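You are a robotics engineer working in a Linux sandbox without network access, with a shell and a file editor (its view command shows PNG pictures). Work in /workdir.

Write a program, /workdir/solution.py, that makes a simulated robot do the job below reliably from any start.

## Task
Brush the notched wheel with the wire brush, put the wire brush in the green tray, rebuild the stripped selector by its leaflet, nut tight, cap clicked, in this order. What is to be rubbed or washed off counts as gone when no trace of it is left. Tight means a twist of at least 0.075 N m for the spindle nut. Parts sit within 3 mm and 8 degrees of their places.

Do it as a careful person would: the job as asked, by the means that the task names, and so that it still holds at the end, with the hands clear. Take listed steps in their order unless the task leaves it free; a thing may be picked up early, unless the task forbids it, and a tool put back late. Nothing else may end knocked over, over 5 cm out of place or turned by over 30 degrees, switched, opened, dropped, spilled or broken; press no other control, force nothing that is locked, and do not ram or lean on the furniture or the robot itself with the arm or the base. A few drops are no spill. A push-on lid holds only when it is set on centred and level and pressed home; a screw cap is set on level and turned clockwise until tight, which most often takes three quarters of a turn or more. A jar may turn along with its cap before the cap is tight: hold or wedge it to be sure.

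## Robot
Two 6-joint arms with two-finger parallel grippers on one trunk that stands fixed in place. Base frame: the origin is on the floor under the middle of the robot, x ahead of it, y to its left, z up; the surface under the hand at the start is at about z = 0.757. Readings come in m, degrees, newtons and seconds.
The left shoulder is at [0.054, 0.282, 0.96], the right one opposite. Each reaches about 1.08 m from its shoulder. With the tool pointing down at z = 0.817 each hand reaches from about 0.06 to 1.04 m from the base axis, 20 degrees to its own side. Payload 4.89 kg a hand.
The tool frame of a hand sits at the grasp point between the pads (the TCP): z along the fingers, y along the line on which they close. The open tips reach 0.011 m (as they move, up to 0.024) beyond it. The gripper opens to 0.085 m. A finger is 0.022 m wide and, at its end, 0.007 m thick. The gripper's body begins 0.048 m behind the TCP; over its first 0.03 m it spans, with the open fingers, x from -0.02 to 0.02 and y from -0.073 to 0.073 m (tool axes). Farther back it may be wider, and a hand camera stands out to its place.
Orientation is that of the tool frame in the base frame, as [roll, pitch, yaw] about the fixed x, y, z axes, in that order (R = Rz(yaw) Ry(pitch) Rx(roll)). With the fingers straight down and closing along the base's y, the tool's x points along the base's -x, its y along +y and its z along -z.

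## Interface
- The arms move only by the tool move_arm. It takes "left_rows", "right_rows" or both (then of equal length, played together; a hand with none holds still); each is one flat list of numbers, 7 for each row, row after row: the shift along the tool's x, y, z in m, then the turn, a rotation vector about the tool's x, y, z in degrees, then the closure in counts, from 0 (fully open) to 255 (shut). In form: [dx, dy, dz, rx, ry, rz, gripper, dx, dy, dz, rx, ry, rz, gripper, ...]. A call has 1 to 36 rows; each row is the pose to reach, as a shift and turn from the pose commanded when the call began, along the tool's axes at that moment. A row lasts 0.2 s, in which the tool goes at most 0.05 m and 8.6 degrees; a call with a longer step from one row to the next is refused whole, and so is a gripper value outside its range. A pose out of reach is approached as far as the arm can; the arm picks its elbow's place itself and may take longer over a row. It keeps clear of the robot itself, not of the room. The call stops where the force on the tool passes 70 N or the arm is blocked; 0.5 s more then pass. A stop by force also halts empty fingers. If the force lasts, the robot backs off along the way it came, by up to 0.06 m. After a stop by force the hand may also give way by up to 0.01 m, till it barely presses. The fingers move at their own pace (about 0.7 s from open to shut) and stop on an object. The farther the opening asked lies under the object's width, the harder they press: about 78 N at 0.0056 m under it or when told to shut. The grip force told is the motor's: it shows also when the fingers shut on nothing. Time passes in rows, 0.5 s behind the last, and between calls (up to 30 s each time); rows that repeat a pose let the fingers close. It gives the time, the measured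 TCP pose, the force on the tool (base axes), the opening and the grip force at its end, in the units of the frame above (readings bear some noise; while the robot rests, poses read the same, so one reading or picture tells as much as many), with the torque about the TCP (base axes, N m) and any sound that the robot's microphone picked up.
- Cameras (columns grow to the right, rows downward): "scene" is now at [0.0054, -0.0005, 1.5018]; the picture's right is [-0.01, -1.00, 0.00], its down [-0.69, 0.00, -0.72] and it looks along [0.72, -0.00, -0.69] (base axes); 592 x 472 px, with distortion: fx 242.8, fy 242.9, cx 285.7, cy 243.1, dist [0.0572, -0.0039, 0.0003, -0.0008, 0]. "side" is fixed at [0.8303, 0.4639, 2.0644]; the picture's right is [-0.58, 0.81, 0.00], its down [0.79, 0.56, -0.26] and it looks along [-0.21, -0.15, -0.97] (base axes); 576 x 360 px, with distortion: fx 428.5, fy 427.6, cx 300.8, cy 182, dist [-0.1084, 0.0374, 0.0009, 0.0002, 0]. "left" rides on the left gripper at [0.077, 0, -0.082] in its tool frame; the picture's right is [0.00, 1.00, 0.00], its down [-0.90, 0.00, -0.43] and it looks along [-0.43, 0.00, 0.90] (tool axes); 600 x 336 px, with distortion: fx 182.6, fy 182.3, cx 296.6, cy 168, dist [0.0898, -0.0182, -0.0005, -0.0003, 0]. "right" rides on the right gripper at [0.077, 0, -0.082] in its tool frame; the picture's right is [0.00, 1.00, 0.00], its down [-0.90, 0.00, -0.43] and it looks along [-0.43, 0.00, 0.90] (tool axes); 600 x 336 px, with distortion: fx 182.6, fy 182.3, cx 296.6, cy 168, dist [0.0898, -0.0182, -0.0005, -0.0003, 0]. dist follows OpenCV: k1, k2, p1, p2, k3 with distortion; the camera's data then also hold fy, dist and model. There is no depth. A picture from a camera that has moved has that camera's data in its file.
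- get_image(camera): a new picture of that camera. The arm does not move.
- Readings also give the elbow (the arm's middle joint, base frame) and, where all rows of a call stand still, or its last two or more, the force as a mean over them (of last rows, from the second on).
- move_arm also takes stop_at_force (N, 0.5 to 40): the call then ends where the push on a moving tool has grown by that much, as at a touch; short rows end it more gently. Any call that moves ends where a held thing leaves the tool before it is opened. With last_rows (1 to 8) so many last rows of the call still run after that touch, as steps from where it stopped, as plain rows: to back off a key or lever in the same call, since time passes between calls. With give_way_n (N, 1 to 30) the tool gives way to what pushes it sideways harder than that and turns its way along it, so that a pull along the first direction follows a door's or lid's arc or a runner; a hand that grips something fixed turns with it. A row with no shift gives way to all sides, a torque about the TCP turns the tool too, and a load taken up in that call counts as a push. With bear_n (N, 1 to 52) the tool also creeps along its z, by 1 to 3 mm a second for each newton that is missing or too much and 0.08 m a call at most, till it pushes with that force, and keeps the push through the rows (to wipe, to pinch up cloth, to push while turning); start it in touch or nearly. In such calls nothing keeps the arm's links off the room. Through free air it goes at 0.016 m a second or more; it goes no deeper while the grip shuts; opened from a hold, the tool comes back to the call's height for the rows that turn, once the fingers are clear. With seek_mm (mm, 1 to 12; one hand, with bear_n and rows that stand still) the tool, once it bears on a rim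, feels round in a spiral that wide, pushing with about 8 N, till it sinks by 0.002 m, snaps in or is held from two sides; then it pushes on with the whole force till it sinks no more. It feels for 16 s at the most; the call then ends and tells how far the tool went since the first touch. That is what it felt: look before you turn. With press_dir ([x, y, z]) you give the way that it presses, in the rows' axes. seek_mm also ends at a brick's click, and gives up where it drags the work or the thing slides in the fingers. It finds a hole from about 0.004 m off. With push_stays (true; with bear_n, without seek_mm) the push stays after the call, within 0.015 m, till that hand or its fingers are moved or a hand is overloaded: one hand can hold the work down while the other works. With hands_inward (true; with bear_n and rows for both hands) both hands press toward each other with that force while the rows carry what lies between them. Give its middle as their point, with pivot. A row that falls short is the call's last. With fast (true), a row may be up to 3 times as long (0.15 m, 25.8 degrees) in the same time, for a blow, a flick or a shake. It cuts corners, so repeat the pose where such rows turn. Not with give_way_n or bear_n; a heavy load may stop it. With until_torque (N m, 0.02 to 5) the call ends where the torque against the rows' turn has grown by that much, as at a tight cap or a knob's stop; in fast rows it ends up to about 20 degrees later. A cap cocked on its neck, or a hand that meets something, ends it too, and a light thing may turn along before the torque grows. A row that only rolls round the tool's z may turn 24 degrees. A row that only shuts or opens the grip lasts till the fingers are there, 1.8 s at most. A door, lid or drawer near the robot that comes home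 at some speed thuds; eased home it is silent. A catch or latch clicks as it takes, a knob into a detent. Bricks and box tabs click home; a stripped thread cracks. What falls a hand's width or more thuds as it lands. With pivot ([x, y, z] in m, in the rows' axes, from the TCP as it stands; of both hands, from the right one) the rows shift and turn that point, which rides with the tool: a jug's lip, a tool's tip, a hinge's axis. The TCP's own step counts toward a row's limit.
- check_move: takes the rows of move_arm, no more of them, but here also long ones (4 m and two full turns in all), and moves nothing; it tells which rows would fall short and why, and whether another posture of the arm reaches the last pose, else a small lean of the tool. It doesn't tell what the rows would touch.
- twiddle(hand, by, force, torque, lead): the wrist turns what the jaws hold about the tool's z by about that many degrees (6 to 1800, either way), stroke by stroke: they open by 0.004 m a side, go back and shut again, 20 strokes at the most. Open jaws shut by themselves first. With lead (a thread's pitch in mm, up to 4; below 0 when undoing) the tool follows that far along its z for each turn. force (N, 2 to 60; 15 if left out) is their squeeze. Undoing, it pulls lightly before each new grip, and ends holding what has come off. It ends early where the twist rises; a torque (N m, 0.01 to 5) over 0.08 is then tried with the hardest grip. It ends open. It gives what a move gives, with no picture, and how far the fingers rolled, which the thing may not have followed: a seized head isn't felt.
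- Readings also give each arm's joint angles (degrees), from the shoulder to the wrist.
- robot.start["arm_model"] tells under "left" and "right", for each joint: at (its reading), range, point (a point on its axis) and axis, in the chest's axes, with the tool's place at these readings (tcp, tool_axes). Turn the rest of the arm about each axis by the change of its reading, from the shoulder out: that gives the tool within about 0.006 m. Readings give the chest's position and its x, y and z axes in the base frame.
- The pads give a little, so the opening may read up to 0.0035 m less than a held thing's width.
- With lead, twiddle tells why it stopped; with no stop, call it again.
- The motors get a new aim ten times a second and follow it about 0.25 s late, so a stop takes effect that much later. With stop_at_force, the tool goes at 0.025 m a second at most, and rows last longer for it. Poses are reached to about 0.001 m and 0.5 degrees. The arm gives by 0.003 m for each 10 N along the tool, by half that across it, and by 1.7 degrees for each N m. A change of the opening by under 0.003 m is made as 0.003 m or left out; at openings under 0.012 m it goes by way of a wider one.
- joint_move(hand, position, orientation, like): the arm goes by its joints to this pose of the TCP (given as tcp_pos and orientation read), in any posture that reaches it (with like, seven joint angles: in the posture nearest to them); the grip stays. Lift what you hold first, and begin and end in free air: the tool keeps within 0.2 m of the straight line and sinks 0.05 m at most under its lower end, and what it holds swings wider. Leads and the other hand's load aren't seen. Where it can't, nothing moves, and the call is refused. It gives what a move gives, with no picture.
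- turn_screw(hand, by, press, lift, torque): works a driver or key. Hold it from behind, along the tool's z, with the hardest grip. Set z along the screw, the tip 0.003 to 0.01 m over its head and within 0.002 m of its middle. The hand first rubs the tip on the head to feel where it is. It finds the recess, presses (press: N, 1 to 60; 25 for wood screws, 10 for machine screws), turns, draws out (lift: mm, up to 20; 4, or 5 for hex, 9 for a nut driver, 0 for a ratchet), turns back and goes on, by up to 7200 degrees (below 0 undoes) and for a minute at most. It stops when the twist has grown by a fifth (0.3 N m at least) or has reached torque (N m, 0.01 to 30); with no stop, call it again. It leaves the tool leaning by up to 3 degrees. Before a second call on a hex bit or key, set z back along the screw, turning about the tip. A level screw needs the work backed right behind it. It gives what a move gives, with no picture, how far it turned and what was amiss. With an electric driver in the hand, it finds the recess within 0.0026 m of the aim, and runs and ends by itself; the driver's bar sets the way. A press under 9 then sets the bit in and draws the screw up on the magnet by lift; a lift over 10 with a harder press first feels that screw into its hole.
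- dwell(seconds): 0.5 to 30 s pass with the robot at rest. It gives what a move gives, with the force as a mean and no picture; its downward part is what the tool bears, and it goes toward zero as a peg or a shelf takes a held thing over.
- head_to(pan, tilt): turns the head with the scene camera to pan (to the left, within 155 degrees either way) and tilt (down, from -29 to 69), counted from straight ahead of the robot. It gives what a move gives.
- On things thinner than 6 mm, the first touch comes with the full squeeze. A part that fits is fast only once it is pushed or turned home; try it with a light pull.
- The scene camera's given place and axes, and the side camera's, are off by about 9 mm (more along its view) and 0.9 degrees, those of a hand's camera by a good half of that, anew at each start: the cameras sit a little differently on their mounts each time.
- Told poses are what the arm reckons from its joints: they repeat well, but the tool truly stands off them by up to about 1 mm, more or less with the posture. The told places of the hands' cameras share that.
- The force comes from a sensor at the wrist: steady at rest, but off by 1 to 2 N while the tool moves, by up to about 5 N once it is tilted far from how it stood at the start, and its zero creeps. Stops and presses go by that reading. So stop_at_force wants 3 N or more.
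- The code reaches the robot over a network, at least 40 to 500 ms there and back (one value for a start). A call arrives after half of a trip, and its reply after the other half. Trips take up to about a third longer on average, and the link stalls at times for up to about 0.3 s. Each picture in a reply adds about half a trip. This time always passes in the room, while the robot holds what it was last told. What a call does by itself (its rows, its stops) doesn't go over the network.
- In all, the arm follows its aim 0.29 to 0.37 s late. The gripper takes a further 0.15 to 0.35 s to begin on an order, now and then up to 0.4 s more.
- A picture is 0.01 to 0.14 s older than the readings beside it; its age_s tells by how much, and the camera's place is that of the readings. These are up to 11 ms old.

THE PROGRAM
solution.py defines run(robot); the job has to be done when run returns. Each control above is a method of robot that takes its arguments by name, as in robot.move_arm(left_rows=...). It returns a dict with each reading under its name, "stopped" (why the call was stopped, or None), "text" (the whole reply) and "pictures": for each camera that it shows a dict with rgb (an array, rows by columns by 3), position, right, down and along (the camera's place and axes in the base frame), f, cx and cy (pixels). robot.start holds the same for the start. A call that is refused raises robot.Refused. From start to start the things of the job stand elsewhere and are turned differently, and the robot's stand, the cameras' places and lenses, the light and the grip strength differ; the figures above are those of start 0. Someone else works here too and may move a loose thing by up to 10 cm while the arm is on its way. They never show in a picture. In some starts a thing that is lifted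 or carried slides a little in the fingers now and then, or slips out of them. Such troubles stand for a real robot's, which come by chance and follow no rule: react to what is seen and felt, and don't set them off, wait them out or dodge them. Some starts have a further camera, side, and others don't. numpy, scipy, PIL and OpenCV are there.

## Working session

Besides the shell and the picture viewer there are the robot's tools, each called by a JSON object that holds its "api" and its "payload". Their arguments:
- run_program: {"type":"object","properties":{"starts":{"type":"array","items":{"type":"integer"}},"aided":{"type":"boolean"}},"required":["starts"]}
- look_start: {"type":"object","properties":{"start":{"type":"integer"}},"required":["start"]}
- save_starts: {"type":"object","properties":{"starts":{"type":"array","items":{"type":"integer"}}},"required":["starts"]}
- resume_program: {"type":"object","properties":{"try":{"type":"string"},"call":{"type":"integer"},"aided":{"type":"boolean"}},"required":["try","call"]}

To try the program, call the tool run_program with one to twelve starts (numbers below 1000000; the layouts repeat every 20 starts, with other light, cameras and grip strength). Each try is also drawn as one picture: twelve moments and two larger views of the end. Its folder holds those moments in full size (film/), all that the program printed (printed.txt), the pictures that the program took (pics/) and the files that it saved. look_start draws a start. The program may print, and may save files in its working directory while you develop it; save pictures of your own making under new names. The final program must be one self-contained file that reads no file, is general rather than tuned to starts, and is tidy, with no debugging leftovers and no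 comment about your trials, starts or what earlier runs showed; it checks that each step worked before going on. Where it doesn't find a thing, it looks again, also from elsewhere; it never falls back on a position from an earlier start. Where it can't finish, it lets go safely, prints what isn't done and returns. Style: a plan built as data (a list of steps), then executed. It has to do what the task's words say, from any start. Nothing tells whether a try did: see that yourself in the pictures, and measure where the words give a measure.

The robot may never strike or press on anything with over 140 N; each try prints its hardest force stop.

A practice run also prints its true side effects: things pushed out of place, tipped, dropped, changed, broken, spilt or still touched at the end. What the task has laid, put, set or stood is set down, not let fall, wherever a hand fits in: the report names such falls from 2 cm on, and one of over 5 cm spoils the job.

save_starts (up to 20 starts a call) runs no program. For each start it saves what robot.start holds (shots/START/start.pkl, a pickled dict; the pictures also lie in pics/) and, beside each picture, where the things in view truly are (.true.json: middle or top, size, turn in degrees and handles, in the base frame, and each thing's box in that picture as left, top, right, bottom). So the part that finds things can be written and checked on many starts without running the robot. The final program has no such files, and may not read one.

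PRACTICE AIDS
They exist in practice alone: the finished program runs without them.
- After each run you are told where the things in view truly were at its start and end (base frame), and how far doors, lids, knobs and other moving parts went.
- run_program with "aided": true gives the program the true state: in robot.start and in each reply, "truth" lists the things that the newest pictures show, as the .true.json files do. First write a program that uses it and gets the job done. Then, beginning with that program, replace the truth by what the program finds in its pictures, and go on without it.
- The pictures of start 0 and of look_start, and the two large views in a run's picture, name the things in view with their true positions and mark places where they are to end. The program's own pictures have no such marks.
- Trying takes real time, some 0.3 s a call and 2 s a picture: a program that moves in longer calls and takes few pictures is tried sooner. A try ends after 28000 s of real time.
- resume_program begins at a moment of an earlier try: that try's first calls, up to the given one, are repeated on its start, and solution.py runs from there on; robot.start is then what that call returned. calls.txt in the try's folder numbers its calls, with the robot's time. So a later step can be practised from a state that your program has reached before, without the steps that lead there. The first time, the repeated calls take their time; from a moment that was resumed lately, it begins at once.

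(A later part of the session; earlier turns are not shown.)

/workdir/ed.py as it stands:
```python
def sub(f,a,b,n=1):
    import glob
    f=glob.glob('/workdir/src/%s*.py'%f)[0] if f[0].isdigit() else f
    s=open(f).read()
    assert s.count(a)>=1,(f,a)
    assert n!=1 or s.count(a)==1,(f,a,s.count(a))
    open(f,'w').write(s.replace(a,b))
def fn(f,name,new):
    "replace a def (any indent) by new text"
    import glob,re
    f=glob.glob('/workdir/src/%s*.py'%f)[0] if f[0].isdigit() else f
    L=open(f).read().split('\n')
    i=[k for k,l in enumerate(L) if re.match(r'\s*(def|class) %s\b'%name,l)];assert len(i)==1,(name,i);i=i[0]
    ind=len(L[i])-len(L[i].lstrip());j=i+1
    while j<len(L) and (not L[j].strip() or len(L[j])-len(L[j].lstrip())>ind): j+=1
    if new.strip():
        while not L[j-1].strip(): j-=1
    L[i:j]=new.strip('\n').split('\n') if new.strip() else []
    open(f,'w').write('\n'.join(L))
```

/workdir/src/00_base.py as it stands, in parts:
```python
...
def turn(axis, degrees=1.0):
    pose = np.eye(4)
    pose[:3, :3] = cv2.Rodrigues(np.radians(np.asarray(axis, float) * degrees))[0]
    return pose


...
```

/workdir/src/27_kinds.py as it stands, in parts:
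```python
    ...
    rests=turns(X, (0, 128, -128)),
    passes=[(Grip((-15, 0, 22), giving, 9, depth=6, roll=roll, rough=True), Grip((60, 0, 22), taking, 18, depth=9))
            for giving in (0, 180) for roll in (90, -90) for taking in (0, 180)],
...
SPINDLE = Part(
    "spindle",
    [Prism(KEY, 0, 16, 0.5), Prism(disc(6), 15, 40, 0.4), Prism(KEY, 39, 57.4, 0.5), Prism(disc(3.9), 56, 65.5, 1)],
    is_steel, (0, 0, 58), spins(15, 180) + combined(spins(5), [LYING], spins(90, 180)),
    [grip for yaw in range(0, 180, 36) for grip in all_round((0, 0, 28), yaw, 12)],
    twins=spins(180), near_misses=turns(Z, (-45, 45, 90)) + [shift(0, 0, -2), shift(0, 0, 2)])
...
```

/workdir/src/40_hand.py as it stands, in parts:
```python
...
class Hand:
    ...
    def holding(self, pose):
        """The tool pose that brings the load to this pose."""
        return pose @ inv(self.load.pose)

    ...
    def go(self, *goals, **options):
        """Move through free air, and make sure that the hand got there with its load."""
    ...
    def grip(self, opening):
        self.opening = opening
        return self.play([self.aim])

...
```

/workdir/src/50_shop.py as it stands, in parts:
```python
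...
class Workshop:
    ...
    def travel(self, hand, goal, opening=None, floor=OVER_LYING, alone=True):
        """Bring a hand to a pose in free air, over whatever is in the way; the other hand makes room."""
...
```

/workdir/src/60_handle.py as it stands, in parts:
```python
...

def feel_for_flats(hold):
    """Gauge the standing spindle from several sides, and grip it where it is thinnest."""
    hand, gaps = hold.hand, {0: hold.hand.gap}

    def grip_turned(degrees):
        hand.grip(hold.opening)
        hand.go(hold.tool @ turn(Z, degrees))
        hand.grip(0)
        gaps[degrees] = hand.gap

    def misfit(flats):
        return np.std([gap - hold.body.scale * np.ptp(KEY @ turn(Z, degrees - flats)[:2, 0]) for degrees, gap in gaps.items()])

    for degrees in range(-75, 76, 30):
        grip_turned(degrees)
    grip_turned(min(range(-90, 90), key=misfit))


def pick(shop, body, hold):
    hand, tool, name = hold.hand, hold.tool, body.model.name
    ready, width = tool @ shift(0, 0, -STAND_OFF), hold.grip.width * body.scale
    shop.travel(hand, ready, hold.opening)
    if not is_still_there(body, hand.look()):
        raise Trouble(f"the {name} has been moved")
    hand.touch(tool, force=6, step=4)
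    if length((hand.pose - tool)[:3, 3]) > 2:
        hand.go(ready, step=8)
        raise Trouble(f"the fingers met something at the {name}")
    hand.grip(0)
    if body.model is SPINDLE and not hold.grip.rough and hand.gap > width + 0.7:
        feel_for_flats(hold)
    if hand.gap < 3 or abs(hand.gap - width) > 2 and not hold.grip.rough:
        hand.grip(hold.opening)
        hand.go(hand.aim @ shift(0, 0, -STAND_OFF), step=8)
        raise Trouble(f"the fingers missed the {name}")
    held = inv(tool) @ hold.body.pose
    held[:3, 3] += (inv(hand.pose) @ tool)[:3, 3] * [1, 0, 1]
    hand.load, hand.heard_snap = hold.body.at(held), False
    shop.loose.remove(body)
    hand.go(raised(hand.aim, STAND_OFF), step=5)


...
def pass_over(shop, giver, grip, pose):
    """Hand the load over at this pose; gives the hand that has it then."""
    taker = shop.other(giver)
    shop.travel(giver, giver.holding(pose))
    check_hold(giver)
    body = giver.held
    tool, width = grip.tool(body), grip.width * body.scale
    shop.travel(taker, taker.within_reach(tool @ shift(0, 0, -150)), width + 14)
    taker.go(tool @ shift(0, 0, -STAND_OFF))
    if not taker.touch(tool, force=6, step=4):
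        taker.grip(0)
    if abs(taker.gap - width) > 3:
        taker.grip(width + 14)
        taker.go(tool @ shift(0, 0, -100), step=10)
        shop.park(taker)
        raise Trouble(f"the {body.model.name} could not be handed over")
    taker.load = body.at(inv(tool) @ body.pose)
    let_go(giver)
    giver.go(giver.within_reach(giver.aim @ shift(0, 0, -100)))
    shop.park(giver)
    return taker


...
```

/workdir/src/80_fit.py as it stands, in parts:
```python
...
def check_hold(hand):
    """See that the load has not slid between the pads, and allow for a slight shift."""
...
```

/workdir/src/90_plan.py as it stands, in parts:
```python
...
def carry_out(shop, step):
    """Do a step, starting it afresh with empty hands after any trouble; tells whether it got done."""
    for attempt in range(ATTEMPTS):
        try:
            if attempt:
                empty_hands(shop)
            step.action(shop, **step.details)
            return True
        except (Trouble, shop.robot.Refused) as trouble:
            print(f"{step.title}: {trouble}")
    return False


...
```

View /workdir/v/a.png

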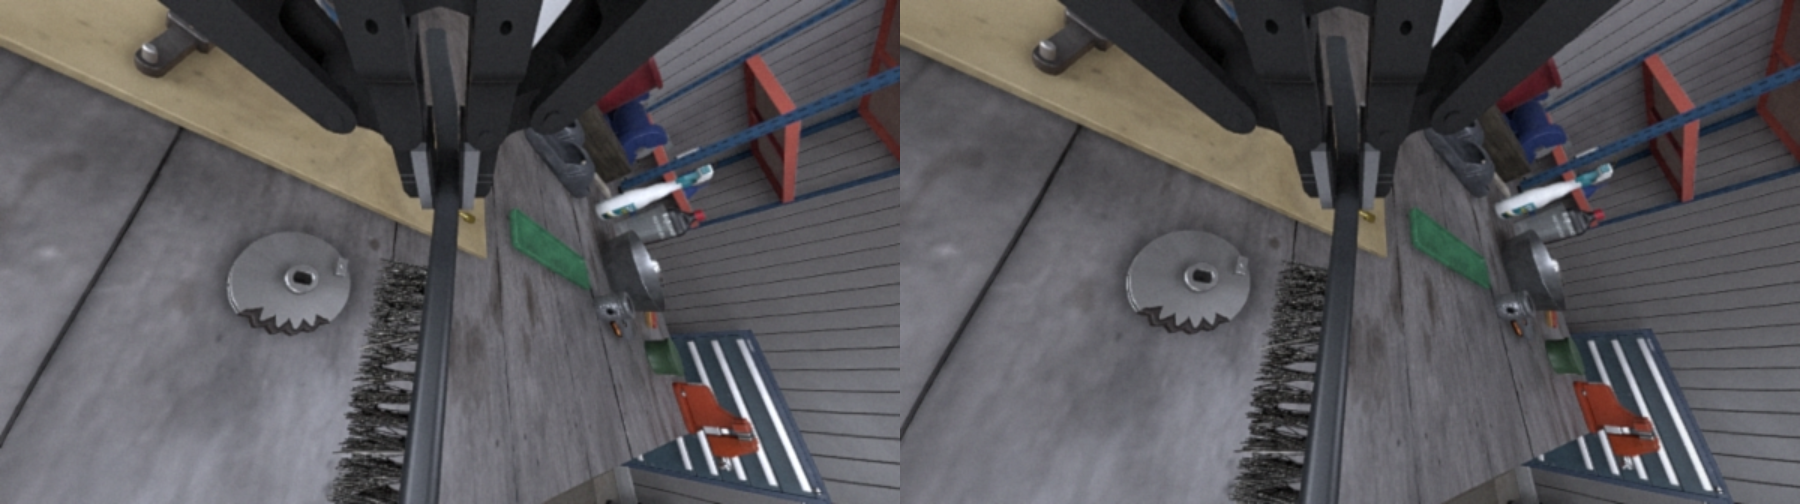

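```bash
cd /workdir && cat > /tmp/e.py <<'E'
from ed import *
sub('60',"""    shop.travel(giver, giver.holding(pose))
    check_hold(giver)
""","""    shop.travel(giver, giver.holding(pose))
""")
sub('27',"giving, 9, depth=6","giving, 11.5, depth=6")
fn('60','feel_for_flats','''
def feel_for_flats(hold, thickest):
    """Grip the standing spindle from other sides until the pads lie on its flats."""
    for degrees in (-60, -30, 30, 60, 90):
        if hold.hand.gap > thickest:
            hold.hand.grip(hold.opening)
            hold.hand.go(hold.tool @ turn(Z, degrees))
            hold.hand.grip(0)
''')
sub('60',"""    if body.model is SPINDLE and not hold.grip.rough and hand.gap > width + 0.7:
        feel_for_flats(hold)
""","""    if body.model is SPINDLE and not hold.grip.rough:
        feel_for_flats(hold, width + 0.7)
""")
sub('90',"""        except (Trouble, shop.robot.Refused) as trouble:
""","""        except (Trouble, shop.robot.Refused, ValueError, LookupError) as trouble:
""")
E
PYTHONPATH=. python3 /tmp/e.py; grep -n "KEY\b" src/*.py | head; cat src/10_view.py src/20_model.py
```

```text
src/27_kinds.py:98:KEY, KEY_HOLE = keyed(5.9, 4.1), keyed(6.4, 4.3)
src/27_kinds.py:144:    [Prism(KEY, 0, 16, 0.5), Prism(disc(6), 15, 40, 0.4), Prism(KEY, 39, 57.4, 0.5), Prism(disc(3.9), 56, 65.5, 1)],
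# ---------------------------------------------------------------- pictures

FULL_GAP = 85.0
MOUNT = shift(77, -1.3, -82.2) @ turn(Y, -25.5) @ turn(Z, 90)


def tip_reach(gap):
    """How far the finger tips stand beyond the TCP at this opening."""
    return np.sqrt(57.15 ** 2 - (gap / 2 - 5.5) ** 2) - 32.6


def corners(xs, ys, zs):
    return np.array(list(itertools.product(xs, ys, zs)), float)


def tint_of(rgb):
    """Lightness, warmth and greenness."""
    logs = np.log(rgb + 8)
    return np.stack([logs.mean(-1), logs[..., 0] - logs[..., 2], logs[..., 1] - logs[..., ::2].mean(-1)], -1)


class View:
    """One picture with its camera, and the hand on which that camera rides."""

    def __init__(self, picture, hand=None):
        self.rgb = np.asarray(picture["rgb"]).astype(np.float32)
        self.told = np.eye(4)
        axes = np.array([picture["right"], picture["down"], picture["along"]]).T
        self.told[:3, :3] = Rotation.from_matrix(axes).as_matrix()
        self.told[:3, 3] = np.asarray(picture["position"]) * 1000
        self.focal = np.array([picture["f"], picture.get("fy", picture["f"])])
        self.centre = np.array([picture["cx"], picture["cy"]]) - 0.25
        self.dist = np.asarray(picture.get("dist", np.zeros(5)), float)
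        self.hand = hand
        self.tool, self.gap = (hand.pose, hand.gap) if hand else (None, None)
        self.correct(hand.fix if hand else np.eye(4))

    def correct(self, fix):
        """Allow for the calibrated error of the camera's mount."""
        self.pose = self.told @ fix
        self.eye = self.pose[:3, 3]
        self.free = self._free_of_fingers()

    def _free_of_fingers(self):
        free = np.ones(self.rgb.shape[:2], np.uint8)
        if self.tool is not None:
            half, tip = self.gap / 2, tip_reach(self.gap)
            boxes = [corners((-12, 12), (half - 0.6, half + 8.5), (tip - 39, tip + 0.8)),
                     corners((-9, 9), (half + 6, half + 17), (tip - 60, tip - 4)),
                     corners((-20, 20), (half + 2, half + 34), (-70, tip - 37)),
                     corners((-20, 20), (half - 8, half + 34), (-70, tip - 52)),
                     corners((-30, 30), (0, 45), (-75, -56))]
            for box, side in itertools.product(boxes, (1, -1)):
                outline = self.project(apply(self.tool, box * [1, side, 1]))
                cv2.fillConvexPoly(free, cv2.convexHull(np.round(outline).astype(np.int32)), 0)
        return free

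    def _distort(self, x, y):
        k1, k2, p1, p2 = self.dist[:4]
        r2 = x * x + y * y
        gain = 1 + k1 * r2 + k2 * r2 * r2
        return (x * gain + 2 * p1 * x * y + p2 * (r2 + 2 * x * x),
                y * gain + p1 * (r2 + 2 * y * y) + 2 * p2 * x * y)

    def project(self, points):
        q = (points - self.eye) @ self.pose[:3, :3]
        depth = np.maximum(q[..., 2], 1.0)
        x, y = np.clip(q[..., 0] / depth, -1.8, 1.8), np.clip(q[..., 1] / depth, -1.2, 1.2)
        return np.stack(self._distort(x, y), -1) * self.focal + self.centre

    def local_rays(self, pixels):
        wanted = (np.asarray(pixels, float) - self.centre) / self.focal
        flat = wanted.copy()
        for _ in range(10):
            flat += wanted - np.stack(self._distort(flat[..., 0], flat[..., 1]), -1)
        return np.concatenate([flat, np.ones_like(flat[..., :1])], -1)

    def sees(self, pixels):
        return sample(self.free, pixels, cv2.INTER_NEAREST) > 0

    @cached_property
    def usual_grey(self):
        tint = tint_of(self.rgb[self.free > 0][::7])
        grey = (np.abs(tint[:, 1] - 0.05) < 0.22) & (tint[:, 0] > 3.8)
        return np.median(tint[grey] if grey.any() else tint, axis=0)

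    def tint(self, pixels):
        return tint_of(sample(self.rgb, pixels)) - self.usual_grey

    @cached_property
    def edge_field(self):
        """Complex numbers: how distinct the edge at each pixel is, at twice the angle of its normal."""
        logs = blur(np.log(self.rgb + 25), 0.6)
        dx, dy = (cv2.Scharr(logs, -1, *order, scale=1 / 32) for order in ((1, 0), (0, 1)))
        field = ((dx + 1j * dy) ** 2).mean(2)
        return (field / (cv2.dilate(np.abs(field), np.ones((3, 3))) + 0.025 ** 2) * self.free).astype(np.complex64)

    @cached_property
    def soft_edges(self):
        return blur(self.edge_field, 0.7).astype(np.complex64)

    def shows(self, point, radius):
        """The share of a ball round this point that is in plain view."""
        return self.sees(self.project(point + radius * 0.6 * corners(*[(-1, 0, 1)] * 3))).mean()

    def colours(self, points):
        """The colours at these points, and which of them are in plain view."""
        pixels = self.project(points)
        return sample(self.rgb, pixels), self.sees(pixels)


def sample(image, pixels, mode=cv2.INTER_LINEAR):
    if np.iscomplexobj(image):
        return sample(image.view(np.float32).reshape(*image.shape, 2), pixels, mode) @ [1, 1j]
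    pixels = np.asarray(pixels, np.float32)
    flat = pixels.reshape(-1, 2)
    padded = np.resize(flat, (len(flat) // 256 + 1, 256, 2))
    border = cv2.BORDER_CONSTANT if mode == cv2.INTER_NEAREST else cv2.BORDER_REPLICATE
    values = cv2.remap(image, padded, None, mode, borderMode=border)
    return values.reshape(-1, *image.shape[2:])[:len(flat)].reshape(pixels.shape[:-1] + image.shape[2:])


def level_grid(frame, xs, ys, z=0.0, step=1.0):
    gx, gy = np.meshgrid(np.arange(*xs, step), np.arange(*ys, step))
    return apply(frame, np.stack([gx, gy, np.full(gx.shape, float(z))], -1))


def blur(image, sigma):
    if np.iscomplexobj(image):
        return blur(image.real, sigma) + 1j * blur(image.imag, sigma)
    return cv2.GaussianBlur(image, (0, 0), sigma)


def match_grain(views, centre, z, reach):
    """Find patches of the bench's grain again in the other views."""
    half, size = 14, 210
    grid = level_grid(shift(*centre[:2]), (-size, size), (-size, size), z)
    grains, usable = [], []
    for view in views:
        rgb, seen = view.colours(grid)
        grey = np.log(rgb.mean(2) + 15)
        grains.append(blur(grey, 1.2) - blur(grey, 4))
        seen &= length(grid[..., :2] - view.eye[:2]) < 1.6 * (view.eye[2] - z)
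        usable.append(cv2.erode(seen.astype(np.uint8), np.ones((2 * half + 15,) * 2)))
    matches = []
    for row, col in itertools.product(range(40, 2 * size - 40, 16), repeat=2):
        seen = sorted((i for i in range(len(views)) if usable[i][row, col]),
                      key=lambda i: length(views[i].eye - grid[row, col]))
        for first, other in zip(seen[:1] * len(seen), seen[1:]):
            wide = half + reach
            fit = cv2.matchTemplate(grains[other][row - wide:row + wide + 1, col - wide:col + wide + 1],
                                    grains[first][row - half:row + half + 1, col - half:col + half + 1],
                                    cv2.TM_CCOEFF_NORMED)
            _, best, _, (u, v) = cv2.minMaxLoc(fit)
            if best < 0.7 or min(u, v) < 1 or max(u, v) >= 2 * reach:
                continue
            q = fit[v - 1:v + 2, u - 1:u + 2].astype(float)
            slope = np.array([q[1, 2] - q[1, 0], q[2, 1] - q[0, 1]]) / 2
            mixed = (q[0, 2] + q[2, 0] - q[0, 0] - q[2, 2]) / 4
            sharp, axes = np.linalg.eigh([[2 * q[1, 1] - q[1, 0] - q[1, 2], mixed],
                                          [mixed, 2 * q[1, 1] - q[0, 1] - q[2, 1]]])
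            offset = axes @ np.clip(axes.T @ slope / np.maximum(sharp, 0.02), -1, 1) + [u - reach, v - reach]
            rays = [views[i].local_rays(views[i].project(grid[row, col] + [*d, 0]))
                    for i, d in ((first, (0, 0)), (other, offset))]
            trust = (axes * np.sqrt(np.maximum(sharp - 0.02, 0) / (1.05 - best))).T
            matches.append((first, other, *rays, trust))
    return [np.array(column) for column in zip(*matches)]


def calibrate(views, centre):
    """The error of a hand camera's mount and the bench's height, from views of its grain."""
    told = np.array([view.told for view in views])
    x = np.r_[np.zeros(6), centre[2]]

    def residuals(x):
        poses = told @ nudge(x)

        def hits(index, local):
            rays, eyes = np.einsum("nij,nj->ni", poses[index, :3, :3], local), poses[index, :3, 3]
            slopes = rays[:, :2] / rays[:, 2:]
            return eyes[:, :2] + slopes * (x[6] - eyes[:, 2:]), slopes

        (a, slope_a), (b, slope_b) = hits(first, first_rays), hits(other, other_rays)
        miss = np.einsum("nij,nj->ni", trust, a - b)
        if boards_count:
            raised = miss + 8.7 * np.einsum("nij,nj->ni", trust, slope_a - slope_b)
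            miss = np.where((length(miss) < length(raised))[:, None], miss, raised)
        return miss, x[:6] * [0.02, 0.02, 0.02, 0.2, 0.2, 0.2]

    for reach, boards_count in ((24, False), (10, False), (10, True)):
        found = match_grain(views, centre, x[6], reach)
        if not found or len(found[0]) < 40:
            return None
        first, other, first_rays, other_rays, trust = found
        scales = [0.5, 0.3, 0.3, 0.3] if boards_count else [5, 3, 2, 1, 1, 0.5, 0.5, 0.3, 0.3]
        x = robust_solve(residuals, x, scales, np.full(7, 0.01))
        for view in views:
            view.correct(nudge(x))
    if np.median(length(residuals(x)[0])) > 0.7:
        return None
    return nudge(x), x[6]


# ---------------------------------------------------------------- edge models

def disc(radius, x=0.0, y=0.0, sides=32):
    a = np.arange(sides) * 2 * np.pi / sides
    return np.c_[x + radius * np.cos(a), y + radius * np.sin(a)]


def slab(x0, x1, y0, y1, radius=0.0):
    if not radius:
        return np.array([(x1, y1), (x0, y1), (x0, y0), (x1, y0)], float)
    inner = slab(x0 + radius, x1 - radius, y0 + radius, y1 - radius)
    arcs = np.radians(np.arange(4)[:, None] * 90 + np.linspace(0, 90, 6))
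    return (inner[:, None] + radius * np.stack([np.cos(arcs), np.sin(arcs)], -1)).reshape(-1, 2)


def link(a, b, radius):
    start = heading(np.subtract(b, a)) - 90
    arc = np.radians(start + np.linspace(0, 180, 13))
    rim = radius * np.c_[np.cos(arc), np.sin(arc)]
    return np.r_[b + rim, a - rim]


def keyed(radius, flat):
    """A round section with two flats that face along x."""
    first = np.arccos(flat / radius)
    arc = np.linspace(first, np.pi - first, 9)
    rim = radius * np.c_[np.cos(arc), np.sin(arc)]
    return np.r_[rim, -rim]


class Prism:
    """An outline drawn out from z0 to z1, with bores and rounded rims."""

    def __init__(self, outline, z0, z1, fillet=0.0, bores=(), pose=np.eye(4), edges=True):
        self.outline, self.z0, self.z1, self.fillet = np.asarray(outline, float), z0, z1, fillet
        self.bores, self.pose, self.edges = bores, pose, edges

    def edge_samples(self, spacing):
        """Rows of: point, tangent, the two faces' normals, rim radius, whether it is a crease."""
        rows = []
        for loop in [self.outline] + [bore[::-1] for bore in self.bores]:
            loop = np.c_[loop, np.zeros(len(loop))]
            sides = np.roll(loop, -1, 0) - loop
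            normals = np.cross(unit(sides), Z)
            run = np.r_[0, np.cumsum(length(sides))]
            count = int(run[-1] / spacing + 0.37) + 1
            at = (np.arange(count) + 0.43) * run[-1] / count
            index = np.searchsorted(run, at) - 1
            points = loop[index] + unit(sides)[index] * (at - run[index])[:, None]
            for z, face in ((self.z0, -Z), (self.z1, Z)):
                core = points + z * Z - self.fillet * (normals[index] + face)
                rows += [(*p, *t, *n, *face, self.fillet, 1) for p, t, n in zip(core, unit(sides)[index], normals[index])]
            low, high = self.z0 + self.fillet, self.z1 - self.fillet
            count = int((high - low) / spacing + 0.37) + 1
            for point, before, after in zip(loop, np.roll(normals, 1, 0), normals):
                if np.cross(before, after)[2] > 1e-6:
                    rows += [(*point[:2], z, *Z, *before, *after, 0, before @ after < 0.75)
                             for z in low + (np.arange(count) + 0.5) * (high - low) / count]
        rows = np.array(rows, float)
        rows[:, :12] = (rows[:, :12].reshape(-1, 3) @ self.pose[:3, :3].T).reshape(-1, 12)
        rows[:, :3] += self.pose[:3, 3]
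        return rows

    def vertices(self):
        return apply(self.pose, [(*p, z) for p in self.outline for z in (self.z0, self.z1)])

    def contains(self, points, cell):
        local = apply(inv(self.pose), points)
        low = self.outline.min(0) - 2 * cell
        section = np.zeros((np.ptp(self.outline, axis=0) * 4 / cell).astype(int)[::-1] + 16, np.uint8)
        for loop, value in [(self.outline, 1)] + [(bore, 0) for bore in self.bores]:
            cv2.fillPoly(section, [np.round((loop - low) * 4 / cell).astype(np.int32)], value)
        depth = cv2.distanceTransform(section, cv2.DIST_L2, 3) * cell / 4
        inward = sample(depth, (local[..., :2] - low) * 4 / cell, cv2.INTER_NEAREST)
        upward = np.minimum(local[..., 2] - self.z0, self.z1 - local[..., 2])
        corner = np.hypot(np.maximum(self.fillet - inward, 0), np.maximum(self.fillet - upward, 0))
        return (inward > 0) & (upward > 0) & (corner <= self.fillet)


class Model:
    """A union of prisms: it knows which of its edges a camera sees."""

    def __init__(self, prisms, spacing=1.0, cell=0.3):
        self.prisms, self.spacing, self.cell = prisms, spacing, cell
        self.samples = np.vstack([p.edge_samples(spacing) for p in prisms if p.edges])
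        self.vertices = np.vstack([p.vertices() for p in prisms])
        self.low, self.high = self.vertices.min(0), self.vertices.max(0)
        self.middle = (self.low + self.high) / 2
        self.radius = length(self.vertices - self.middle).max()

    @cached_property
    def solid(self):
        axes = [np.arange(a - self.cell / 2, b + 1.5 * self.cell, self.cell) for a, b in zip(self.low, self.high)]
        solid = np.zeros([len(a) for a in axes], bool)
        for prism in self.prisms:
            box = prism.vertices()
            part = tuple(slice(*np.searchsorted(a, (lo, hi))) for a, lo, hi in zip(axes, box.min(0), box.max(0)))
            cells = np.stack(np.meshgrid(*[a[s] for a, s in zip(axes, part)], indexing="ij"), -1)
            solid[part] |= prism.contains(cells, self.cell)
        return solid

    @cached_property
    def skin(self):
        return self.low + (np.argwhere(self.solid & ~ndimage.binary_erosion(self.solid)) - 0.5) * self.cell

    @cached_property
    def mass_centre(self):
        return self.low + (np.argwhere(self.solid).mean(0) - 0.5) * self.cell

    @cached_property
    def feelers(self):
        """A few points of the edges, spread over the whole model."""
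        points = self.samples[:, :3] + self.samples[:, 12:13] * (self.samples[:, 6:9] + self.samples[:, 9:12])
        chosen, distance = [], length(points - self.middle)
        for _ in range(48):
            chosen.append(points[distance.argmax()])
            distance = np.minimum(distance, length(points - chosen[-1]))
        return np.array(chosen)

    @cached_property
    def aspects(self):
        """Directions all round, with some edge points and tangents that are seen from each."""
        k = np.arange(200) + 0.5
        height = 1 - k / 100
        directions = np.c_[np.sqrt(1 - height ** 2)[:, None] * np.c_[np.cos(2.4 * k), np.sin(2.4 * k)], height]
        points, tangents = [], []
        for direction in directions:
            seen, along, _, outline, _ = self.edge_points(self.middle + direction * max(220, 4 * self.radius))
            run = np.cumsum(np.where(outline, 1, 0.4))
            some = np.searchsorted(run, (np.arange(44) + 0.5) / 44 * run[-1])
            points.append(seen[some])
            tangents.append(along[some])
        return directions, np.float32(points), np.float32(tangents)

    def contains(self, points):
        index = np.clip((points - self.low) / self.cell + 1, 0, np.array(self.solid.shape) - 1).astype(int)
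        return self.solid[index[..., 0], index[..., 1], index[..., 2]]

    def hides(self, points, eye):
        """Whether the model stands between these points and the eye."""
        rays = unit(eye - points) + 1e-9
        bounds = (np.array([self.low, self.high])[:, None] - points) / rays
        near, far = np.maximum(bounds.min(0).max(1), 0), bounds.max(0).min(1)
        hidden = far > near
        steps = near[hidden, None] + (far - near)[hidden, None] * np.linspace(0, 1, 28) ** 1.5
        hidden[hidden] = self.contains(points[hidden, None] + rays[hidden, None] * steps[..., None]).any(1)
        return hidden

    def edge_points(self, eye, index=None):
        """Edge points, tangents and outward normals, and which are outlines rather than creases."""
        rows = self.samples if index is None else self.samples[index]
        core, tangent, first, second = rows[:, :3], rows[:, 3:6], rows[:, 6:9], rows[:, 9:12]
        rays = unit(eye - core)
        facing = np.c_[(first * rays).sum(1), (second * rays).sum(1)]
        outline = (facing.max(1) > 0) & (facing.min(1) <= 0)
        chosen = np.flatnonzero(outline | (rows[:, 13] > 0) & (facing.min(1) > 0.2) | (index is not None))
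        across, between = unit(np.cross(tangent[chosen], rays[chosen])), unit((first + second)[chosen])
        across *= np.where((across * between).sum(1, keepdims=True) < 0, -1, 1)
        out = np.where(outline[chosen, None], across, between)
        points = core[chosen] + rows[chosen, 12:13] * out
        keep = ~self.hides(points + 1.5 * self.cell * out, eye) if index is None else slice(None)
        return points[keep], tangent[chosen][keep], across[keep], outline[chosen][keep], chosen[keep]


class Body:
    """A model at a pose and scale; score tells how well it matched the pictures."""

    def __init__(self, model, pose, scale=1.0, score=0.0):
        self.model, self.pose, self.scale, self.score = model, pose, scale, score

    def at(self, pose):
        return Body(self.model, pose, self.scale, self.score)

    @property
    def likeness(self):
        """The score against the least that a real thing earns; small, flat or long models match by chance more easily."""
        radius, height = self.model.radius, np.ptp(self.feelers[:, 2])
        return self.score / (0.13 + 0.8 / np.sqrt(min(radius, 55)) + 0.08 * (radius > 100) - np.clip(height - 35, 0, 30) / 300)

    @property
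    def hulls(self):
        return [self.world(prism.vertices()) for prism in self.model.prisms]

    @property
    def feelers(self):
        return self.world(self.model.feelers)

    def world(self, points):
        return apply(self.pose, np.asarray(points, float) * self.scale)

    def local(self, points):
        return apply(inv(self.pose), points) / self.scale

    def frame(self, x=0.0, y=0.0, z=0.0):
        return self.pose @ shift(x * self.scale, y * self.scale, z * self.scale)

    @property
    def middle(self):
        return self.world(self.model.middle)

    @property
    def line(self):
        """The level pose at the body's middle that heads along its x."""
        return shift(*self.middle) @ turn(Z, heading(self.pose[:3, 0]))

    @property
    def foot(self):
        return self.world(self.model.vertices)[:, 2].min()

    def edges(self, view, blockers=()):
        """Visible edge points, their pixels, normals in the picture, and which are outlines."""
        points, tangents, across, outline, index = self.model.edge_points(self.local(view.eye))
        world = self.world(points)
        pixels = view.project(world)
        along = view.project(self.world(points + tangents)) - pixels
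        normals = unit(along)[:, ::-1] * [1, -1]
        normals *= np.where(((view.project(self.world(points + across)) - pixels) * normals).sum(1) < 0, -1, 1)[:, None]
        per_mm = view.focal[0] / length(world - view.eye)
        keep = view.sees(pixels) & (length(along) > 0.3 * per_mm)
        for other in blockers:
            keep[keep] = ~other.model.hides(other.local(world[keep] + unit(view.eye - world[keep])), other.local(view.eye))
        return world[keep], pixels[keep], normals[keep], outline[keep], index[keep]


def find_edges(view, pixels, normals, reach):
    """The offset along each normal to the picture's edge, and how distinct that edge is."""
    steps = np.arange(-reach - 1.5, reach + 1.6, 0.5)
    line = pixels[:, None] + normals[:, None] * steps[:, None]
    side = normals[:, None, ::-1] * [1, -1]
    profile = sum(sample(view.rgb, line + side * k, cv2.INTER_CUBIC) for k in (-1, 0, 1)) / 3
    slope = length(profile[:, 2:] - profile[:, :-2]) / np.sqrt(3)
    before, here, after = slope[:, :-2], slope[:, 1:-1], slope[:, 2:]
    merit = np.where((here >= before) & (here >= after), np.sqrt(here) * np.exp(-0.5 * (steps[2:-2] / reach) ** 2), 0)
    rows, best = np.arange(len(pixels)), merit.argmax(1)
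    a, b, c = before[rows, best], here[rows, best], after[rows, best]
    offsets = steps[2:-2][best] + 0.25 * (a - c) / np.minimum(a - 2 * b + c, -1e-6)
    found = merit[rows, best] > 0
    return np.where(found, offsets, 0), found * b ** 2 / (b ** 2 + (2 + 0.02 * profile.mean((1, 2))) ** 2)


def edge_rows(body, view, reach, blockers=()):
    """For each edge point: how it moves in the picture with a shift, turn and growth of the body."""
    world, pixels, normals, outline, index = body.edges(view, blockers)
    if not len(world):
        return np.zeros((0, 7)), np.zeros(0), np.zeros(0), index
    offsets, trust = find_edges(view, pixels, normals, reach)
    pull = np.stack([((view.project(world + 0.1 * axis) - pixels) * normals).sum(1) * 10 for axis in (X, Y, Z)], 1)
    arm = world - body.middle
    rows = np.c_[pull, np.radians(np.cross(arm, pull)), (pull * arm).sum(1) / 100]
    return rows, offsets, trust * np.where(outline, 1, 0.25), index


FREE = np.diag([5.0, 5, 5, 15, 15, 15, 0])
LEVEL = np.diag([5.0, 5, 0, 0, 0, 15, 0])


def in_plane(frame, turning=0):
    """The freedom to shift along a frame's x and y, and to turn about its z."""
    x, y, z = frame[:3, :3].T
    return np.array([(*3 * x, 0, 0, 0, 0), (*3 * y, 0, 0, 0, 0), (0, 0, 0, *turning * z, 0)])


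def refine(body, views, freedom=FREE, reaches=(4, 3, 3, 2, 2, 1.5, 1.5), blockers=()):
    """Fit a body to the pictures' edges; each row of freedom is a way in which it may move."""
    for reach in reaches:
        rows, offsets, trust, _ = (np.concatenate(c) for c in zip(*(edge_rows(body, v, reach, blockers) for v in views)))
        rows = rows @ freedom.T
        step = np.zeros(len(freedom))
        for spread in (reach / 1.5, reach / 3, reach / 4):
            weight = trust / (1 + ((offsets - rows @ step) / spread) ** 2)
            step = np.linalg.solve((rows.T * weight) @ rows + 4 * np.eye(len(step)), (rows.T * weight) @ offsets)
        step = step @ freedom
        middle = body.middle + step[:3]
        body = Body(body.model, turn(step[3:6]) @ body.pose, body.scale * (1 + step[6] / 100))
        body.pose = shift(*middle - body.middle) @ body.pose
    return body
```

```bash
cd /workdir && cat src/30_find.py src/32_clutter.py src/34_search.py; sed -n 72,112p src/27_kinds.py
```

```text
# ---------------------------------------------------------------- finding the board

def colour_map(views, grid, test):
    """For each point of the grid, whether any view shows a colour that passes the test."""
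    found = np.zeros(grid.shape[:-1], np.float32)
    for view in views:
        pixels = view.project(grid)
        found[view.sees(pixels) & test(view.tint(pixels))] = 1
    return found


def match_rectangles(views, centre, reach, yaws, rectangles):
    """The level pose at which rectangles (colour test, x range, y range, weight) fit best."""
    best, step, span = (0, None), 4.0, (-reach, reach)
    maps = [colour_map(views, level_grid(shift(*centre), span, span, 0, step), test) for test, *_ in rectangles]
    for yaw in yaws:
        grid = level_grid(turn(Z, yaw), span, span, 0, step)
        fit = 0
        for colour, (_, xs, ys, weight) in zip(maps, rectangles):
            size = int(np.ptp(xs) / step), int(np.ptp(ys) / step)
            colour = sample(colour, (grid[..., :2] + reach) / step, cv2.INTER_NEAREST)
            inside = 1.5 * cv2.blur(colour, size) - 0.5 * cv2.blur(colour, (size[0] + 8, size[1] + 8))
            fit += weight * ndimage.shift(inside, (-np.mean(ys) / step, -np.mean(xs) / step), order=1)
        cell = np.unravel_index(fit.argmax(), fit.shape)
        if fit[cell] > best[0]:
            best = fit[cell], shift(*centre + grid[cell]) @ turn(Z, yaw)
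    return best


def find_board(views, height):
    """The rough pose of the housing, from the wooden board and the blue base on it."""
    fit, pose = match_rectangles(views, (700, 50, height), 700, range(-135, -44, 3),
                                 [(is_wood, *np.multiply(BOARD_SPAN, 0.96), 1.0), (is_blue, (-60, 60), (-40, 50), 0.5)])
    return pose if fit > 0.6 else None


# ---------------------------------------------------------------- mapping the clutter

def depth_points(view, others):
    """A point in space for every second pixel (NaN where unsure), by sweeping through depths."""
    def grey(v):
        return blur(np.log(v.rgb.mean(2) + 20), 1.0)

    def mean(image):
        return cv2.blur(image, (5, 5))

    pixels = np.stack(np.meshgrid(*[np.arange(0, n, 2) for n in view.free.shape[::-1]]), -1)
    rays = unit(view.local_rays(pixels) @ view.pose[:3, :3].T)
    here = sample(grey(view), pixels) - 4
    spread = mean(here ** 2) - mean(here) ** 2
    greys = [grey(other) - 4 for other in others]
    nearness = np.linspace(1 / 800, 1 / 130, 90)
    coarse = cv2.resize(rays, None, fx=0.25, fy=0.25, interpolation=cv2.INTER_AREA)

    def match(near, other, image):
        there = cv2.resize(other.project(view.eye + coarse / near).astype(np.float32), here.shape[::-1])
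        warped = sample(image, there)
        both = mean(here * warped) - mean(here) * mean(warped)
        return other.sees(there) * (2 * both) / (spread + mean(warped ** 2) - mean(warped) ** 2 + 1e-4)

    fits = np.array([np.sort([match(near, *pair) for pair in zip(others, greys)], 0)[-2:].mean(0) for near in nearness])
    best = fits.argmax(0).astype(np.int8)
    rival = fits.max(0, initial=0, where=np.abs(np.arange(len(fits), dtype=np.int8)[:, None, None] - best) > 4)
    sure = (fits.max(0) > 0.7) & (1 - fits.max(0) < 0.7 * (1 - rival)) & view.sees(pixels)
    return np.where(sure[..., None], view.eye + rays / nearness[best][..., None], np.nan)


def clutter_points(views, bench):
    """Points on whatever stands about, on which several views agree."""
    if len(views) < 3:
        return np.zeros((0, 3))
    clouds = []
    for view in views:
        others = sorted((v for v in views if length(v.eye - view.eye) > 40), key=lambda v: length(v.eye - view.eye))
        clouds.append(depth_points(view, others[:4]).astype(np.float32))
    points = np.vstack([cloud[cloud[..., 2] > bench + 6 + (length(cloud - view.eye) / 140) ** 2]
                        for view, cloud in zip(views, clouds)])
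    agree, deny = 0, 0
    for view, cloud in zip(views, clouds):
        pixels, distance = view.project(points), length(points - view.eye)
        beyond = np.where(view.sees(pixels), length(sample(cloud, pixels / 2, cv2.INTER_NEAREST) - view.eye) / distance, 0)
        agree += np.abs(beyond - 1) < 0.025
        deny += beyond > 1.12
    return points[(agree >= 3) & (deny < agree - 1)]


# ---------------------------------------------------------------- searching for parts

# Levels of a body's likeness.
SURE, LIKELY = 1.0, 0.74


class Relief:
    """The height of everything on the bench, in cells of 1 mm."""

    CORNER, SHAPE = np.array([150, -1000]), (1100, 1900)

    def __init__(self, floor, bodies=(), clutter=()):
        self.z = np.full(self.SHAPE, floor, np.float32)
        self.bodies, self.layers = bodies, {}
        if len(clutter):
            self.add(clutter)
            self.z = cv2.dilate(self.z, np.ones((9, 9)))
        for body in bodies:
            self.add(body.world(body.model.skin))
        self.z = cv2.morphologyEx(self.z, cv2.MORPH_CLOSE, np.ones((3, 3)))

    def cells(self, points):
        return tuple(np.clip(points[..., i] - self.CORNER[i] + 0.5, 0, self.SHAPE[i] - 1).astype(np.int32) for i in (0, 1))

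    def add(self, points):
        np.maximum.at(self.z, self.cells(points), points[:, 2].astype(np.float32))

    def height(self, points, margin=0):
        """The height under the points, with every thing widened by margin (or slimmed, below 0)."""
        if margin not in self.layers:
            self.layers[margin] = (cv2.dilate if margin > 0 else cv2.erode)(self.z, np.ones((2 * abs(margin) + 1,) * 2))
        return self.layers[margin][self.cells(points)]

    def lift(self, points, margin=-1):
        """How far each set of points has to rise to rest on what lies under it."""
        return (self.height(points, margin) - points[..., 2]).max(-1)

    def rested(self, body):
        return body.at(raised(body.pose, self.lift(body.feelers)))


def best_views(views, point, radius, count):
    merit = [view.shows(point, radius) ** 2 / length(view.eye - point) for view in views]
    return [views[i] for i in np.argsort(merit)[::-1][:count] if merit[i] > 0.4 * max(merit)]


def uncovered(view, prisms):
    """The pixels that show neither the fingers nor these prisms (given by their vertices)."""
    free = view.free.copy()
    for vertices in prisms:
        if ((vertices - view.eye) @ view.pose[:3, 2]).min() > 20:
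            cv2.fillConvexPoly(free, cv2.convexHull(np.round(view.project(vertices)).astype(np.int32)), 0)
    return cv2.erode(free, np.ones((7, 7)))


def disagreement(views, relief, grid, prisms):
    """How much the views differ on the ground at the grid's points: they do where something lies there."""
    details, weights = [], []
    upper = grid[..., 2] > grid[..., 2].min() + 4
    for view in views:
        pixels, rays = view.project(grid), view.eye - grid
        seen = (sample(uncovered(view, prisms), pixels, cv2.INTER_NEAREST) > 0) & (length(rays) < 360)
        for rise in (1, 3, 6):
            seen &= relief.height(grid + rays * rise / rays[..., 2:]) < grid[..., 2] + rise
        logs, detail = np.log(sample(view.rgb, pixels) + 20), 0
        for level in (upper, ~upper):
            mask = (seen & level).astype(np.float32)[..., None]
            fine, coarse = (blur(logs * mask, sigma) / (blur(mask, sigma)[..., None] + 1e-6) for sigma in (0.9, 6))
            detail += (fine - coarse) * mask
        details.append(detail)
        weights.append(np.float32(seen * (200 / length(rays)) ** 4))
    shares = np.array(weights)[..., None] / (np.sum(weights, 0)[..., None] + 1e-3)
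    common = (shares * details).sum(0)
    contrast = cv2.morphologyEx(common, cv2.MORPH_GRADIENT, np.ones((3, 3))).mean(-1)
    return np.sqrt((shares * (details - common) ** 2).sum(0).mean(-1)) - 0.12 * contrast


def find_lumps(views, relief, grid, prisms, least):
    """Sets of ground points (of a 2 mm grid) on which unknown things lie, the plainest first."""
    grid = np.dstack([grid[..., :2], relief.height(grid)])
    merit = ndimage.median_filter(disagreement(views, relief, grid, prisms), 7)
    lumps = []
    while merit.max() > least and len(lumps) < 25:
        peak = np.unravel_index(merit.argmax(), merit.shape)
        labels = ndimage.label((merit > 0.025 + 0.05 * merit[peak]) & (length(grid - grid[peak]) < 80))[0]
        lump = labels == labels[peak]
        lumps.append(grid[lump])
        merit[ndimage.binary_dilation(lump, iterations=3)] = 0
    return [lump for lump in lumps if len(lump) > 10]


def find_ridges(cloud, bench, span):
    """Poses of long, narrow and low things in a cloud of points, the plainest first."""
    step, centre, reach = 3.0, np.array([750, 0, bench]), 600
    cloud = cloud[length(cloud - centre) < reach - step] - centre
    heights = np.zeros((int(2 * reach / step),) * 2, np.float32)
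    np.maximum.at(heights, tuple(((cloud[:, 1::-1] + reach) / step + 0.5).astype(int).T), cloud[:, 2])
    ridges = []
    for yaw in range(0, 180, 3):
        grid = level_grid(turn(Z, yaw), (-reach, reach), (-reach, reach), 0, step)
        turned = sample(heights, (grid[..., :2] + reach) / step, cv2.INTER_NEAREST)
        low, tall, taken = (cv2.blur(cells.astype(np.float32), (int(span / step), 5))
                            for cells in ((turned > 9) & (turned < 42), turned >= 42, turned > 12))
        fit = low - tall - sum(np.roll(taken, rows, 0) for rows in (-11, -7, 7, 11))
        cell = np.unravel_index(fit.argmax(), fit.shape)
        ridges.append((fit[cell], shift(*centre + grid[cell]) @ turn(Z, yaw)))
    return [pose for fit, pose in sorted(ridges, key=lambda entry: -entry[0]) if fit > 0.08]


def guess_poses(part, scale, spot, views, relief):
    """Bodies of this part, with their heads within 4.5 mm of the spot, whose edges match the views best."""
    lies = part.lies[:, :3, :3]
    feelers = ((part.feelers - part.head) * scale @ lies.transpose(0, 2, 1)).astype(np.float32)
    squares = (spot + corners((-3, 0, 3), (-3, 0, 3), [0])).astype(np.float32)
    lifts = relief.lift(squares[:, None, None] + feelers)
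    spot = np.r_[spot[:2], np.median(lifts)]
    centres = lifts + (lies @ (part.mass_centre - part.head))[:, 2] * scale
    square, lie = np.nonzero(centres < centres.min(1, keepdims=True) + 0.3 * part.radius + 2)
    heads = ((squares[square] + lifts[square, lie, None] * Z)[:, None] + corners((-0.75, 0.75), (-0.75, 0.75), [0])).reshape(-1, 3)
    lie = np.repeat(lie, 4)
    directions, all_points, all_tangents = part.aspects
    fit = np.zeros(len(lie))
    for view in views:
        aspect = (unit(view.eye - spot) @ lies @ directions.T).argmax(1)
        turned = lies.transpose(0, 2, 1).astype(np.float32)
        flatten = (view.project(spot + np.eye(3) * 0.5) - view.project(spot - np.eye(3) * 0.5)).astype(np.float32)
        offsets = (all_points[aspect] - part.head.astype(np.float32)) @ turned * np.float32(scale)
        nearness = 1 / (1 + offsets @ np.float32(view.pose[:3, 2] / ((spot - view.eye) @ view.pose[:3, 2])))
        along = unit(all_tangents[aspect] @ (turned @ flatten))
        phase = -(along[..., 0] - 1j * along[..., 1]) ** 2
        pixels = (offsets @ flatten * nearness[..., None])[lie] + np.float32(view.project(heads) + 0.5)[:, None]
        index = pixels[..., 1].astype(np.int32) * view.free.shape[1] + pixels[..., 0].astype(np.int32)
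        fit += (view.soft_edges.take(index, mode="clip") * phase[lie]).real.mean(1) / len(views)
        keep = np.argsort(-fit)[:len(fit) // 4 + 300]
        fit, heads, lie = fit[keep], heads[keep], lie[keep]
    bodies = []
    while len(bodies) < 4 and fit.max() > 0:
        best = fit.argmax()
        bodies.append(Body(part, shift(*heads[best]) @ part.lies[lie[best]] @ shift(*-part.head * scale), scale))
        bodies[-1].score = fit[best] * colour_share(bodies[-1], views)
        fit[(np.einsum("nij,ij->n", lies, lies[lie[best]]) > 2.6)[lie]] = 0
    return bodies


def colour_share(body, views):
    inside = body.world(body.model.skin[::len(body.model.skin) // 150])
    shares = [body.model.colour(view.tint(view.project(inside))).mean() for view in views]
    return np.clip(0.2 + np.mean(shares) / 0.7, 0, 1)


def rate(body, views, blockers=(), known=()):
    """How well the body's edges show in the views, from 0 to 1.

    Long straight edges count for less, and those that it shares with known bodies not at all.
    """
    total, weights = 0, 5.0
    for view in views:
        _, pixels, normals, outline, _ = body.edges(view, blockers)
        if len(pixels):
            offsets, trust = find_edges(view, pixels, normals, 1.5)
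            field = sample(view.edge_field, pixels + normals * offsets[:, None])
            along = field / (np.abs(field) + 1e-12) * (normals @ [1, -1j]) ** 2
            rarity = ((normals @ normals.T > 0.96).mean(1) + 0.03) ** -0.6
            weight = np.where(outline, 1, 0.6) * rarity / rarity.mean()
            for other in known:
                _, taken, across, _, _ = other.edges(view)
                apart = pixels[:, None] - taken
                weight[((np.abs((apart * across).sum(2)) < 1.5) & (length(apart) < 6) & (np.abs(normals @ across.T) > 0.94)).any(1)] = 0
            total += weight @ (trust * np.exp(-0.5 * (offsets / 0.6) ** 2) * along.real.clip(0) ** 4)
            weights += weight.sum()
    return total / weights


def settle(guess, views, relief):
    """The guess fitted to the views (large things stay nearly level), and scored by its edges, colour and support."""
    blockers = [body for body in relief.bodies if body.model.hides(body.local(guess.feelers + Z), body.local(views[0].eye)).any()]
    freedom = np.diag([3, 3, 0.5, 0.7, 0.7, 5, 0] if guess.model.radius > 60 else [3, 3, 1, 5, 5, 10, 0])
    body = refine(guess, views, freedom, (2.5, 2, 2, 1.5, 1.5), blockers)
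    afloat = max(abs(relief.lift(body.world(body.model.skin[::20]))) - 1.5, 0)
    shown = np.mean([view.sees(view.project(body.feelers)) for view in views])
    body.score = rate(body, views, blockers) * colour_share(body, views) * min(0.3 + shown, 1) / (1 + (afloat / 4) ** 2)
    return body


def polish(body, views, relief):
    """Try the poses that are easily mistaken for this one, for as long as they fit better."""
    best = ranked([body] + [settle(body.at(body.pose @ miss), views, relief) for miss in body.model.near_misses])[0]
    return polish(best, views, relief) if best.score > 1.05 * body.score else best


def on_own_merit(body, views, relief):
    """The body, scored without the edges that it borrows from the things round it."""
    share = rate(body, views, known=relief.bodies) / (rate(body, views) + 1e-9)
    return Body(body.model, body.pose, body.scale, body.score * min(share, 1))


def search(parts, scale, ground, views, relief):
    """The bodies of these parts that fit best with their heads over these ground points, best first."""
    spots = np.unique(np.round(ground[:, :2] / 9), axis=0) * 9
    spots = np.c_[spots, np.zeros(len(spots))]
    guesses = [ranked(guess for spot in spots for guess in guess_poses(part, scale, spot, views, relief)) for part in parts]
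    guesses = [guess for some in guesses for guess in some[:10 if some and some[0].model.radius > 18 else 4]]
    best = max((guess.likeness for guess in guesses), default=0)
    bodies = ranked(settle(guess, views, relief) for guess in guesses if guess.likeness > 0.55 * best)
    return ranked(on_own_merit(polish(body, views, relief), views, relief) for body in bodies[:3])


def best_shuffle(body, views, moves):
    """The body after that one of the moves (given along its line) which brings its outline onto the most edges."""
    moves, fits = body.line @ moves @ inv(body.line), np.zeros(len(moves))
    for view in views:
        world, _, normals, outline, _ = body.edges(view)
        world, normals = world[outline][::2], normals[outline][::2]
        pixels = view.project(world @ moves[:, :3, :3].transpose(0, 2, 1) + moves[:, None, :3, 3])
        fits += (sample(view.soft_edges, pixels) @ (normals @ [1, -1j]) ** 2).real
    return body.at(moves[fits.argmax()] @ body.pose)


def search_along(part, scale, line, views, relief):
    """The body of a long part that fits best along the x axis of a level pose.

    It loses score if it fits nearly as well the other way round, as on any long thing.
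    """
    bodies = []
    shuffles = np.array([shift(0, aside) @ turn(Z, yaw) for aside in range(-30, 31, 2) for yaw in range(-9, 10)])
    for way, lie in itertools.product(spins(180), part.lies):
        start = relief.rested(Body(part, line @ way @ lie @ shift(*-part.middle * scale), scale))
        guesses = [best_shuffle(start.at(start.frame(offset)), views, shuffles) for offset in range(-90, 91, 30)]
        guesses = [refine(guess, views, np.diag([5, 5, 0.5, 0.7, 0.7, 3, 0]), (4, 3, 2)) for guess in guesses]
        for guess in sorted(guesses, key=lambda guess: -rate(guess, views))[:2]:
            slides = (guess.at(guess.frame(slide)) for slide in range(-18, 19, 3))
            bodies.append(settle(max(slides, key=lambda body: rate(body, views)), views, relief))
    best = ranked(bodies)[0]
    rival = max(body.score for body in bodies if body.pose[:3, 0] @ best.pose[:3, 0] < 0)
    return on_own_merit(Body(part, best.pose, scale, min(best.score, 3 * best.score - 2.5 * rival)), views, relief)


def ranked(bodies):
    return sorted(bodies, key=lambda body: -body.likeness)


def levelled(body, views, relief):
    """The body set flat on the ground, if the views show it nearly so."""
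    axes = np.r_[body.pose[:3, :3].T, -body.pose[:3, :3].T]
    up = axes[axes[:, 2].argmax()]
    if angle(up, Z) > max(4.5, 90 / body.model.radius):
        return body
    flat = body.at(shift(*body.middle) @ turn(unit(np.cross(up, Z)), angle(up, Z)) @ shift(*-body.middle) @ body.pose)
    lift = relief.lift(flat.world(flat.model.skin)) + 0.5 * flat.model.cell
    if abs(lift) > 2.5:
        return body
    return body.at(refine(flat.at(raised(flat.pose, lift)), views, LEVEL, (2, 1.5, 1.5)).pose)

                yield self.cost + abs(slope), level
                yield self.cost + abs(slope) + 10, raised(level, 2)


def all_round(point, yaw, width, cost=0.0):
    """The rough grips from every side that close on one point."""
    return [Grip(point, yaw + half_turn, width, lean, 3.0, ahead, cost + abs(ahead) / 2, rough=True)
            for half_turn in (0, 180) for lean in range(0, 360, 10) for ahead in (0, -7.5, 7.5)]


class Part(Model):
    """A loose part.

    colour: a test that its pixels pass; head: the middle of its most compact feature;
    lies: the orientations in which it is looked for; twins: the motions that leave it unchanged;
    rests: how it is to be set down, then the ways between; carries: grips with which to move it there;
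    passes: pairs of grips for handing it over; near_misses: the motions after which it looks much the same.
    """

    def __init__(self, name, prisms, colour, head, lies, carries, twins=UPRIGHT, rests=UPRIGHT, passes=(),
                 near_misses=SHUFFLES, **sampling):
        super().__init__(prisms, **sampling)
        self.name, self.colour, self.head, self.lies = name, colour, np.array(head), np.array(lies)
        self.carries, self.twins, self.rests, self.passes, self.near_misses = carries, twins, rests, passes, near_misses


KEY, KEY_HOLE = keyed(5.9, 4.1), keyed(6.4, 4.3)
ON_END_OR_SIDE = UPRIGHT + combined(spins(15, 180), [FRONT])

HOUSING = Part(
    "housing",
    [Prism(slab(-61.3, 61.3, -41, 44.2, 1.5), 0, 20.2, 1),
     Prism([(-27, -21), (28, -21), (33.2, -12), (36, 0), (34.4, 13), (28.2, 25), (15, 35.4), (0, 38.1), (-46, 34.3),
            (-55, 30), (-58, 21)], 55.5, 62.5, 1, [disc(6.6)]),
     Prism(disc(3.5, *POST), 58, 90, 1),
     Prism(slab(1.6, 39, 55.2, 78, 2), 45.5, 62, 1.5, [disc(3.1, *socket[1:]) for socket in SOCKETS], SIDE),
     Prism([(59.3, 38), (57.5, 46), (55, 48), (31, 62), (-31, 62), (-55, 48), (-57.5, 46), (-59.3, 38), (-55, 32.4),
            (-31, 22), (31, 22), (55, 32.4)], 16, 22.7, 1, [slab(-35.5, 35.5, 24, 53.3, 3)], FRONT),
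     Prism(slab(-14.2, 14.2, -31, -21), 10, 23.8, 0.3),
     Prism(np.r_[disc(35)[:17], [(-35, -15), (35, -15)]], 22, 56, edges=False),
     Prism(slab(-58, 58, -15, -10), 10, 48, edges=False)],
```

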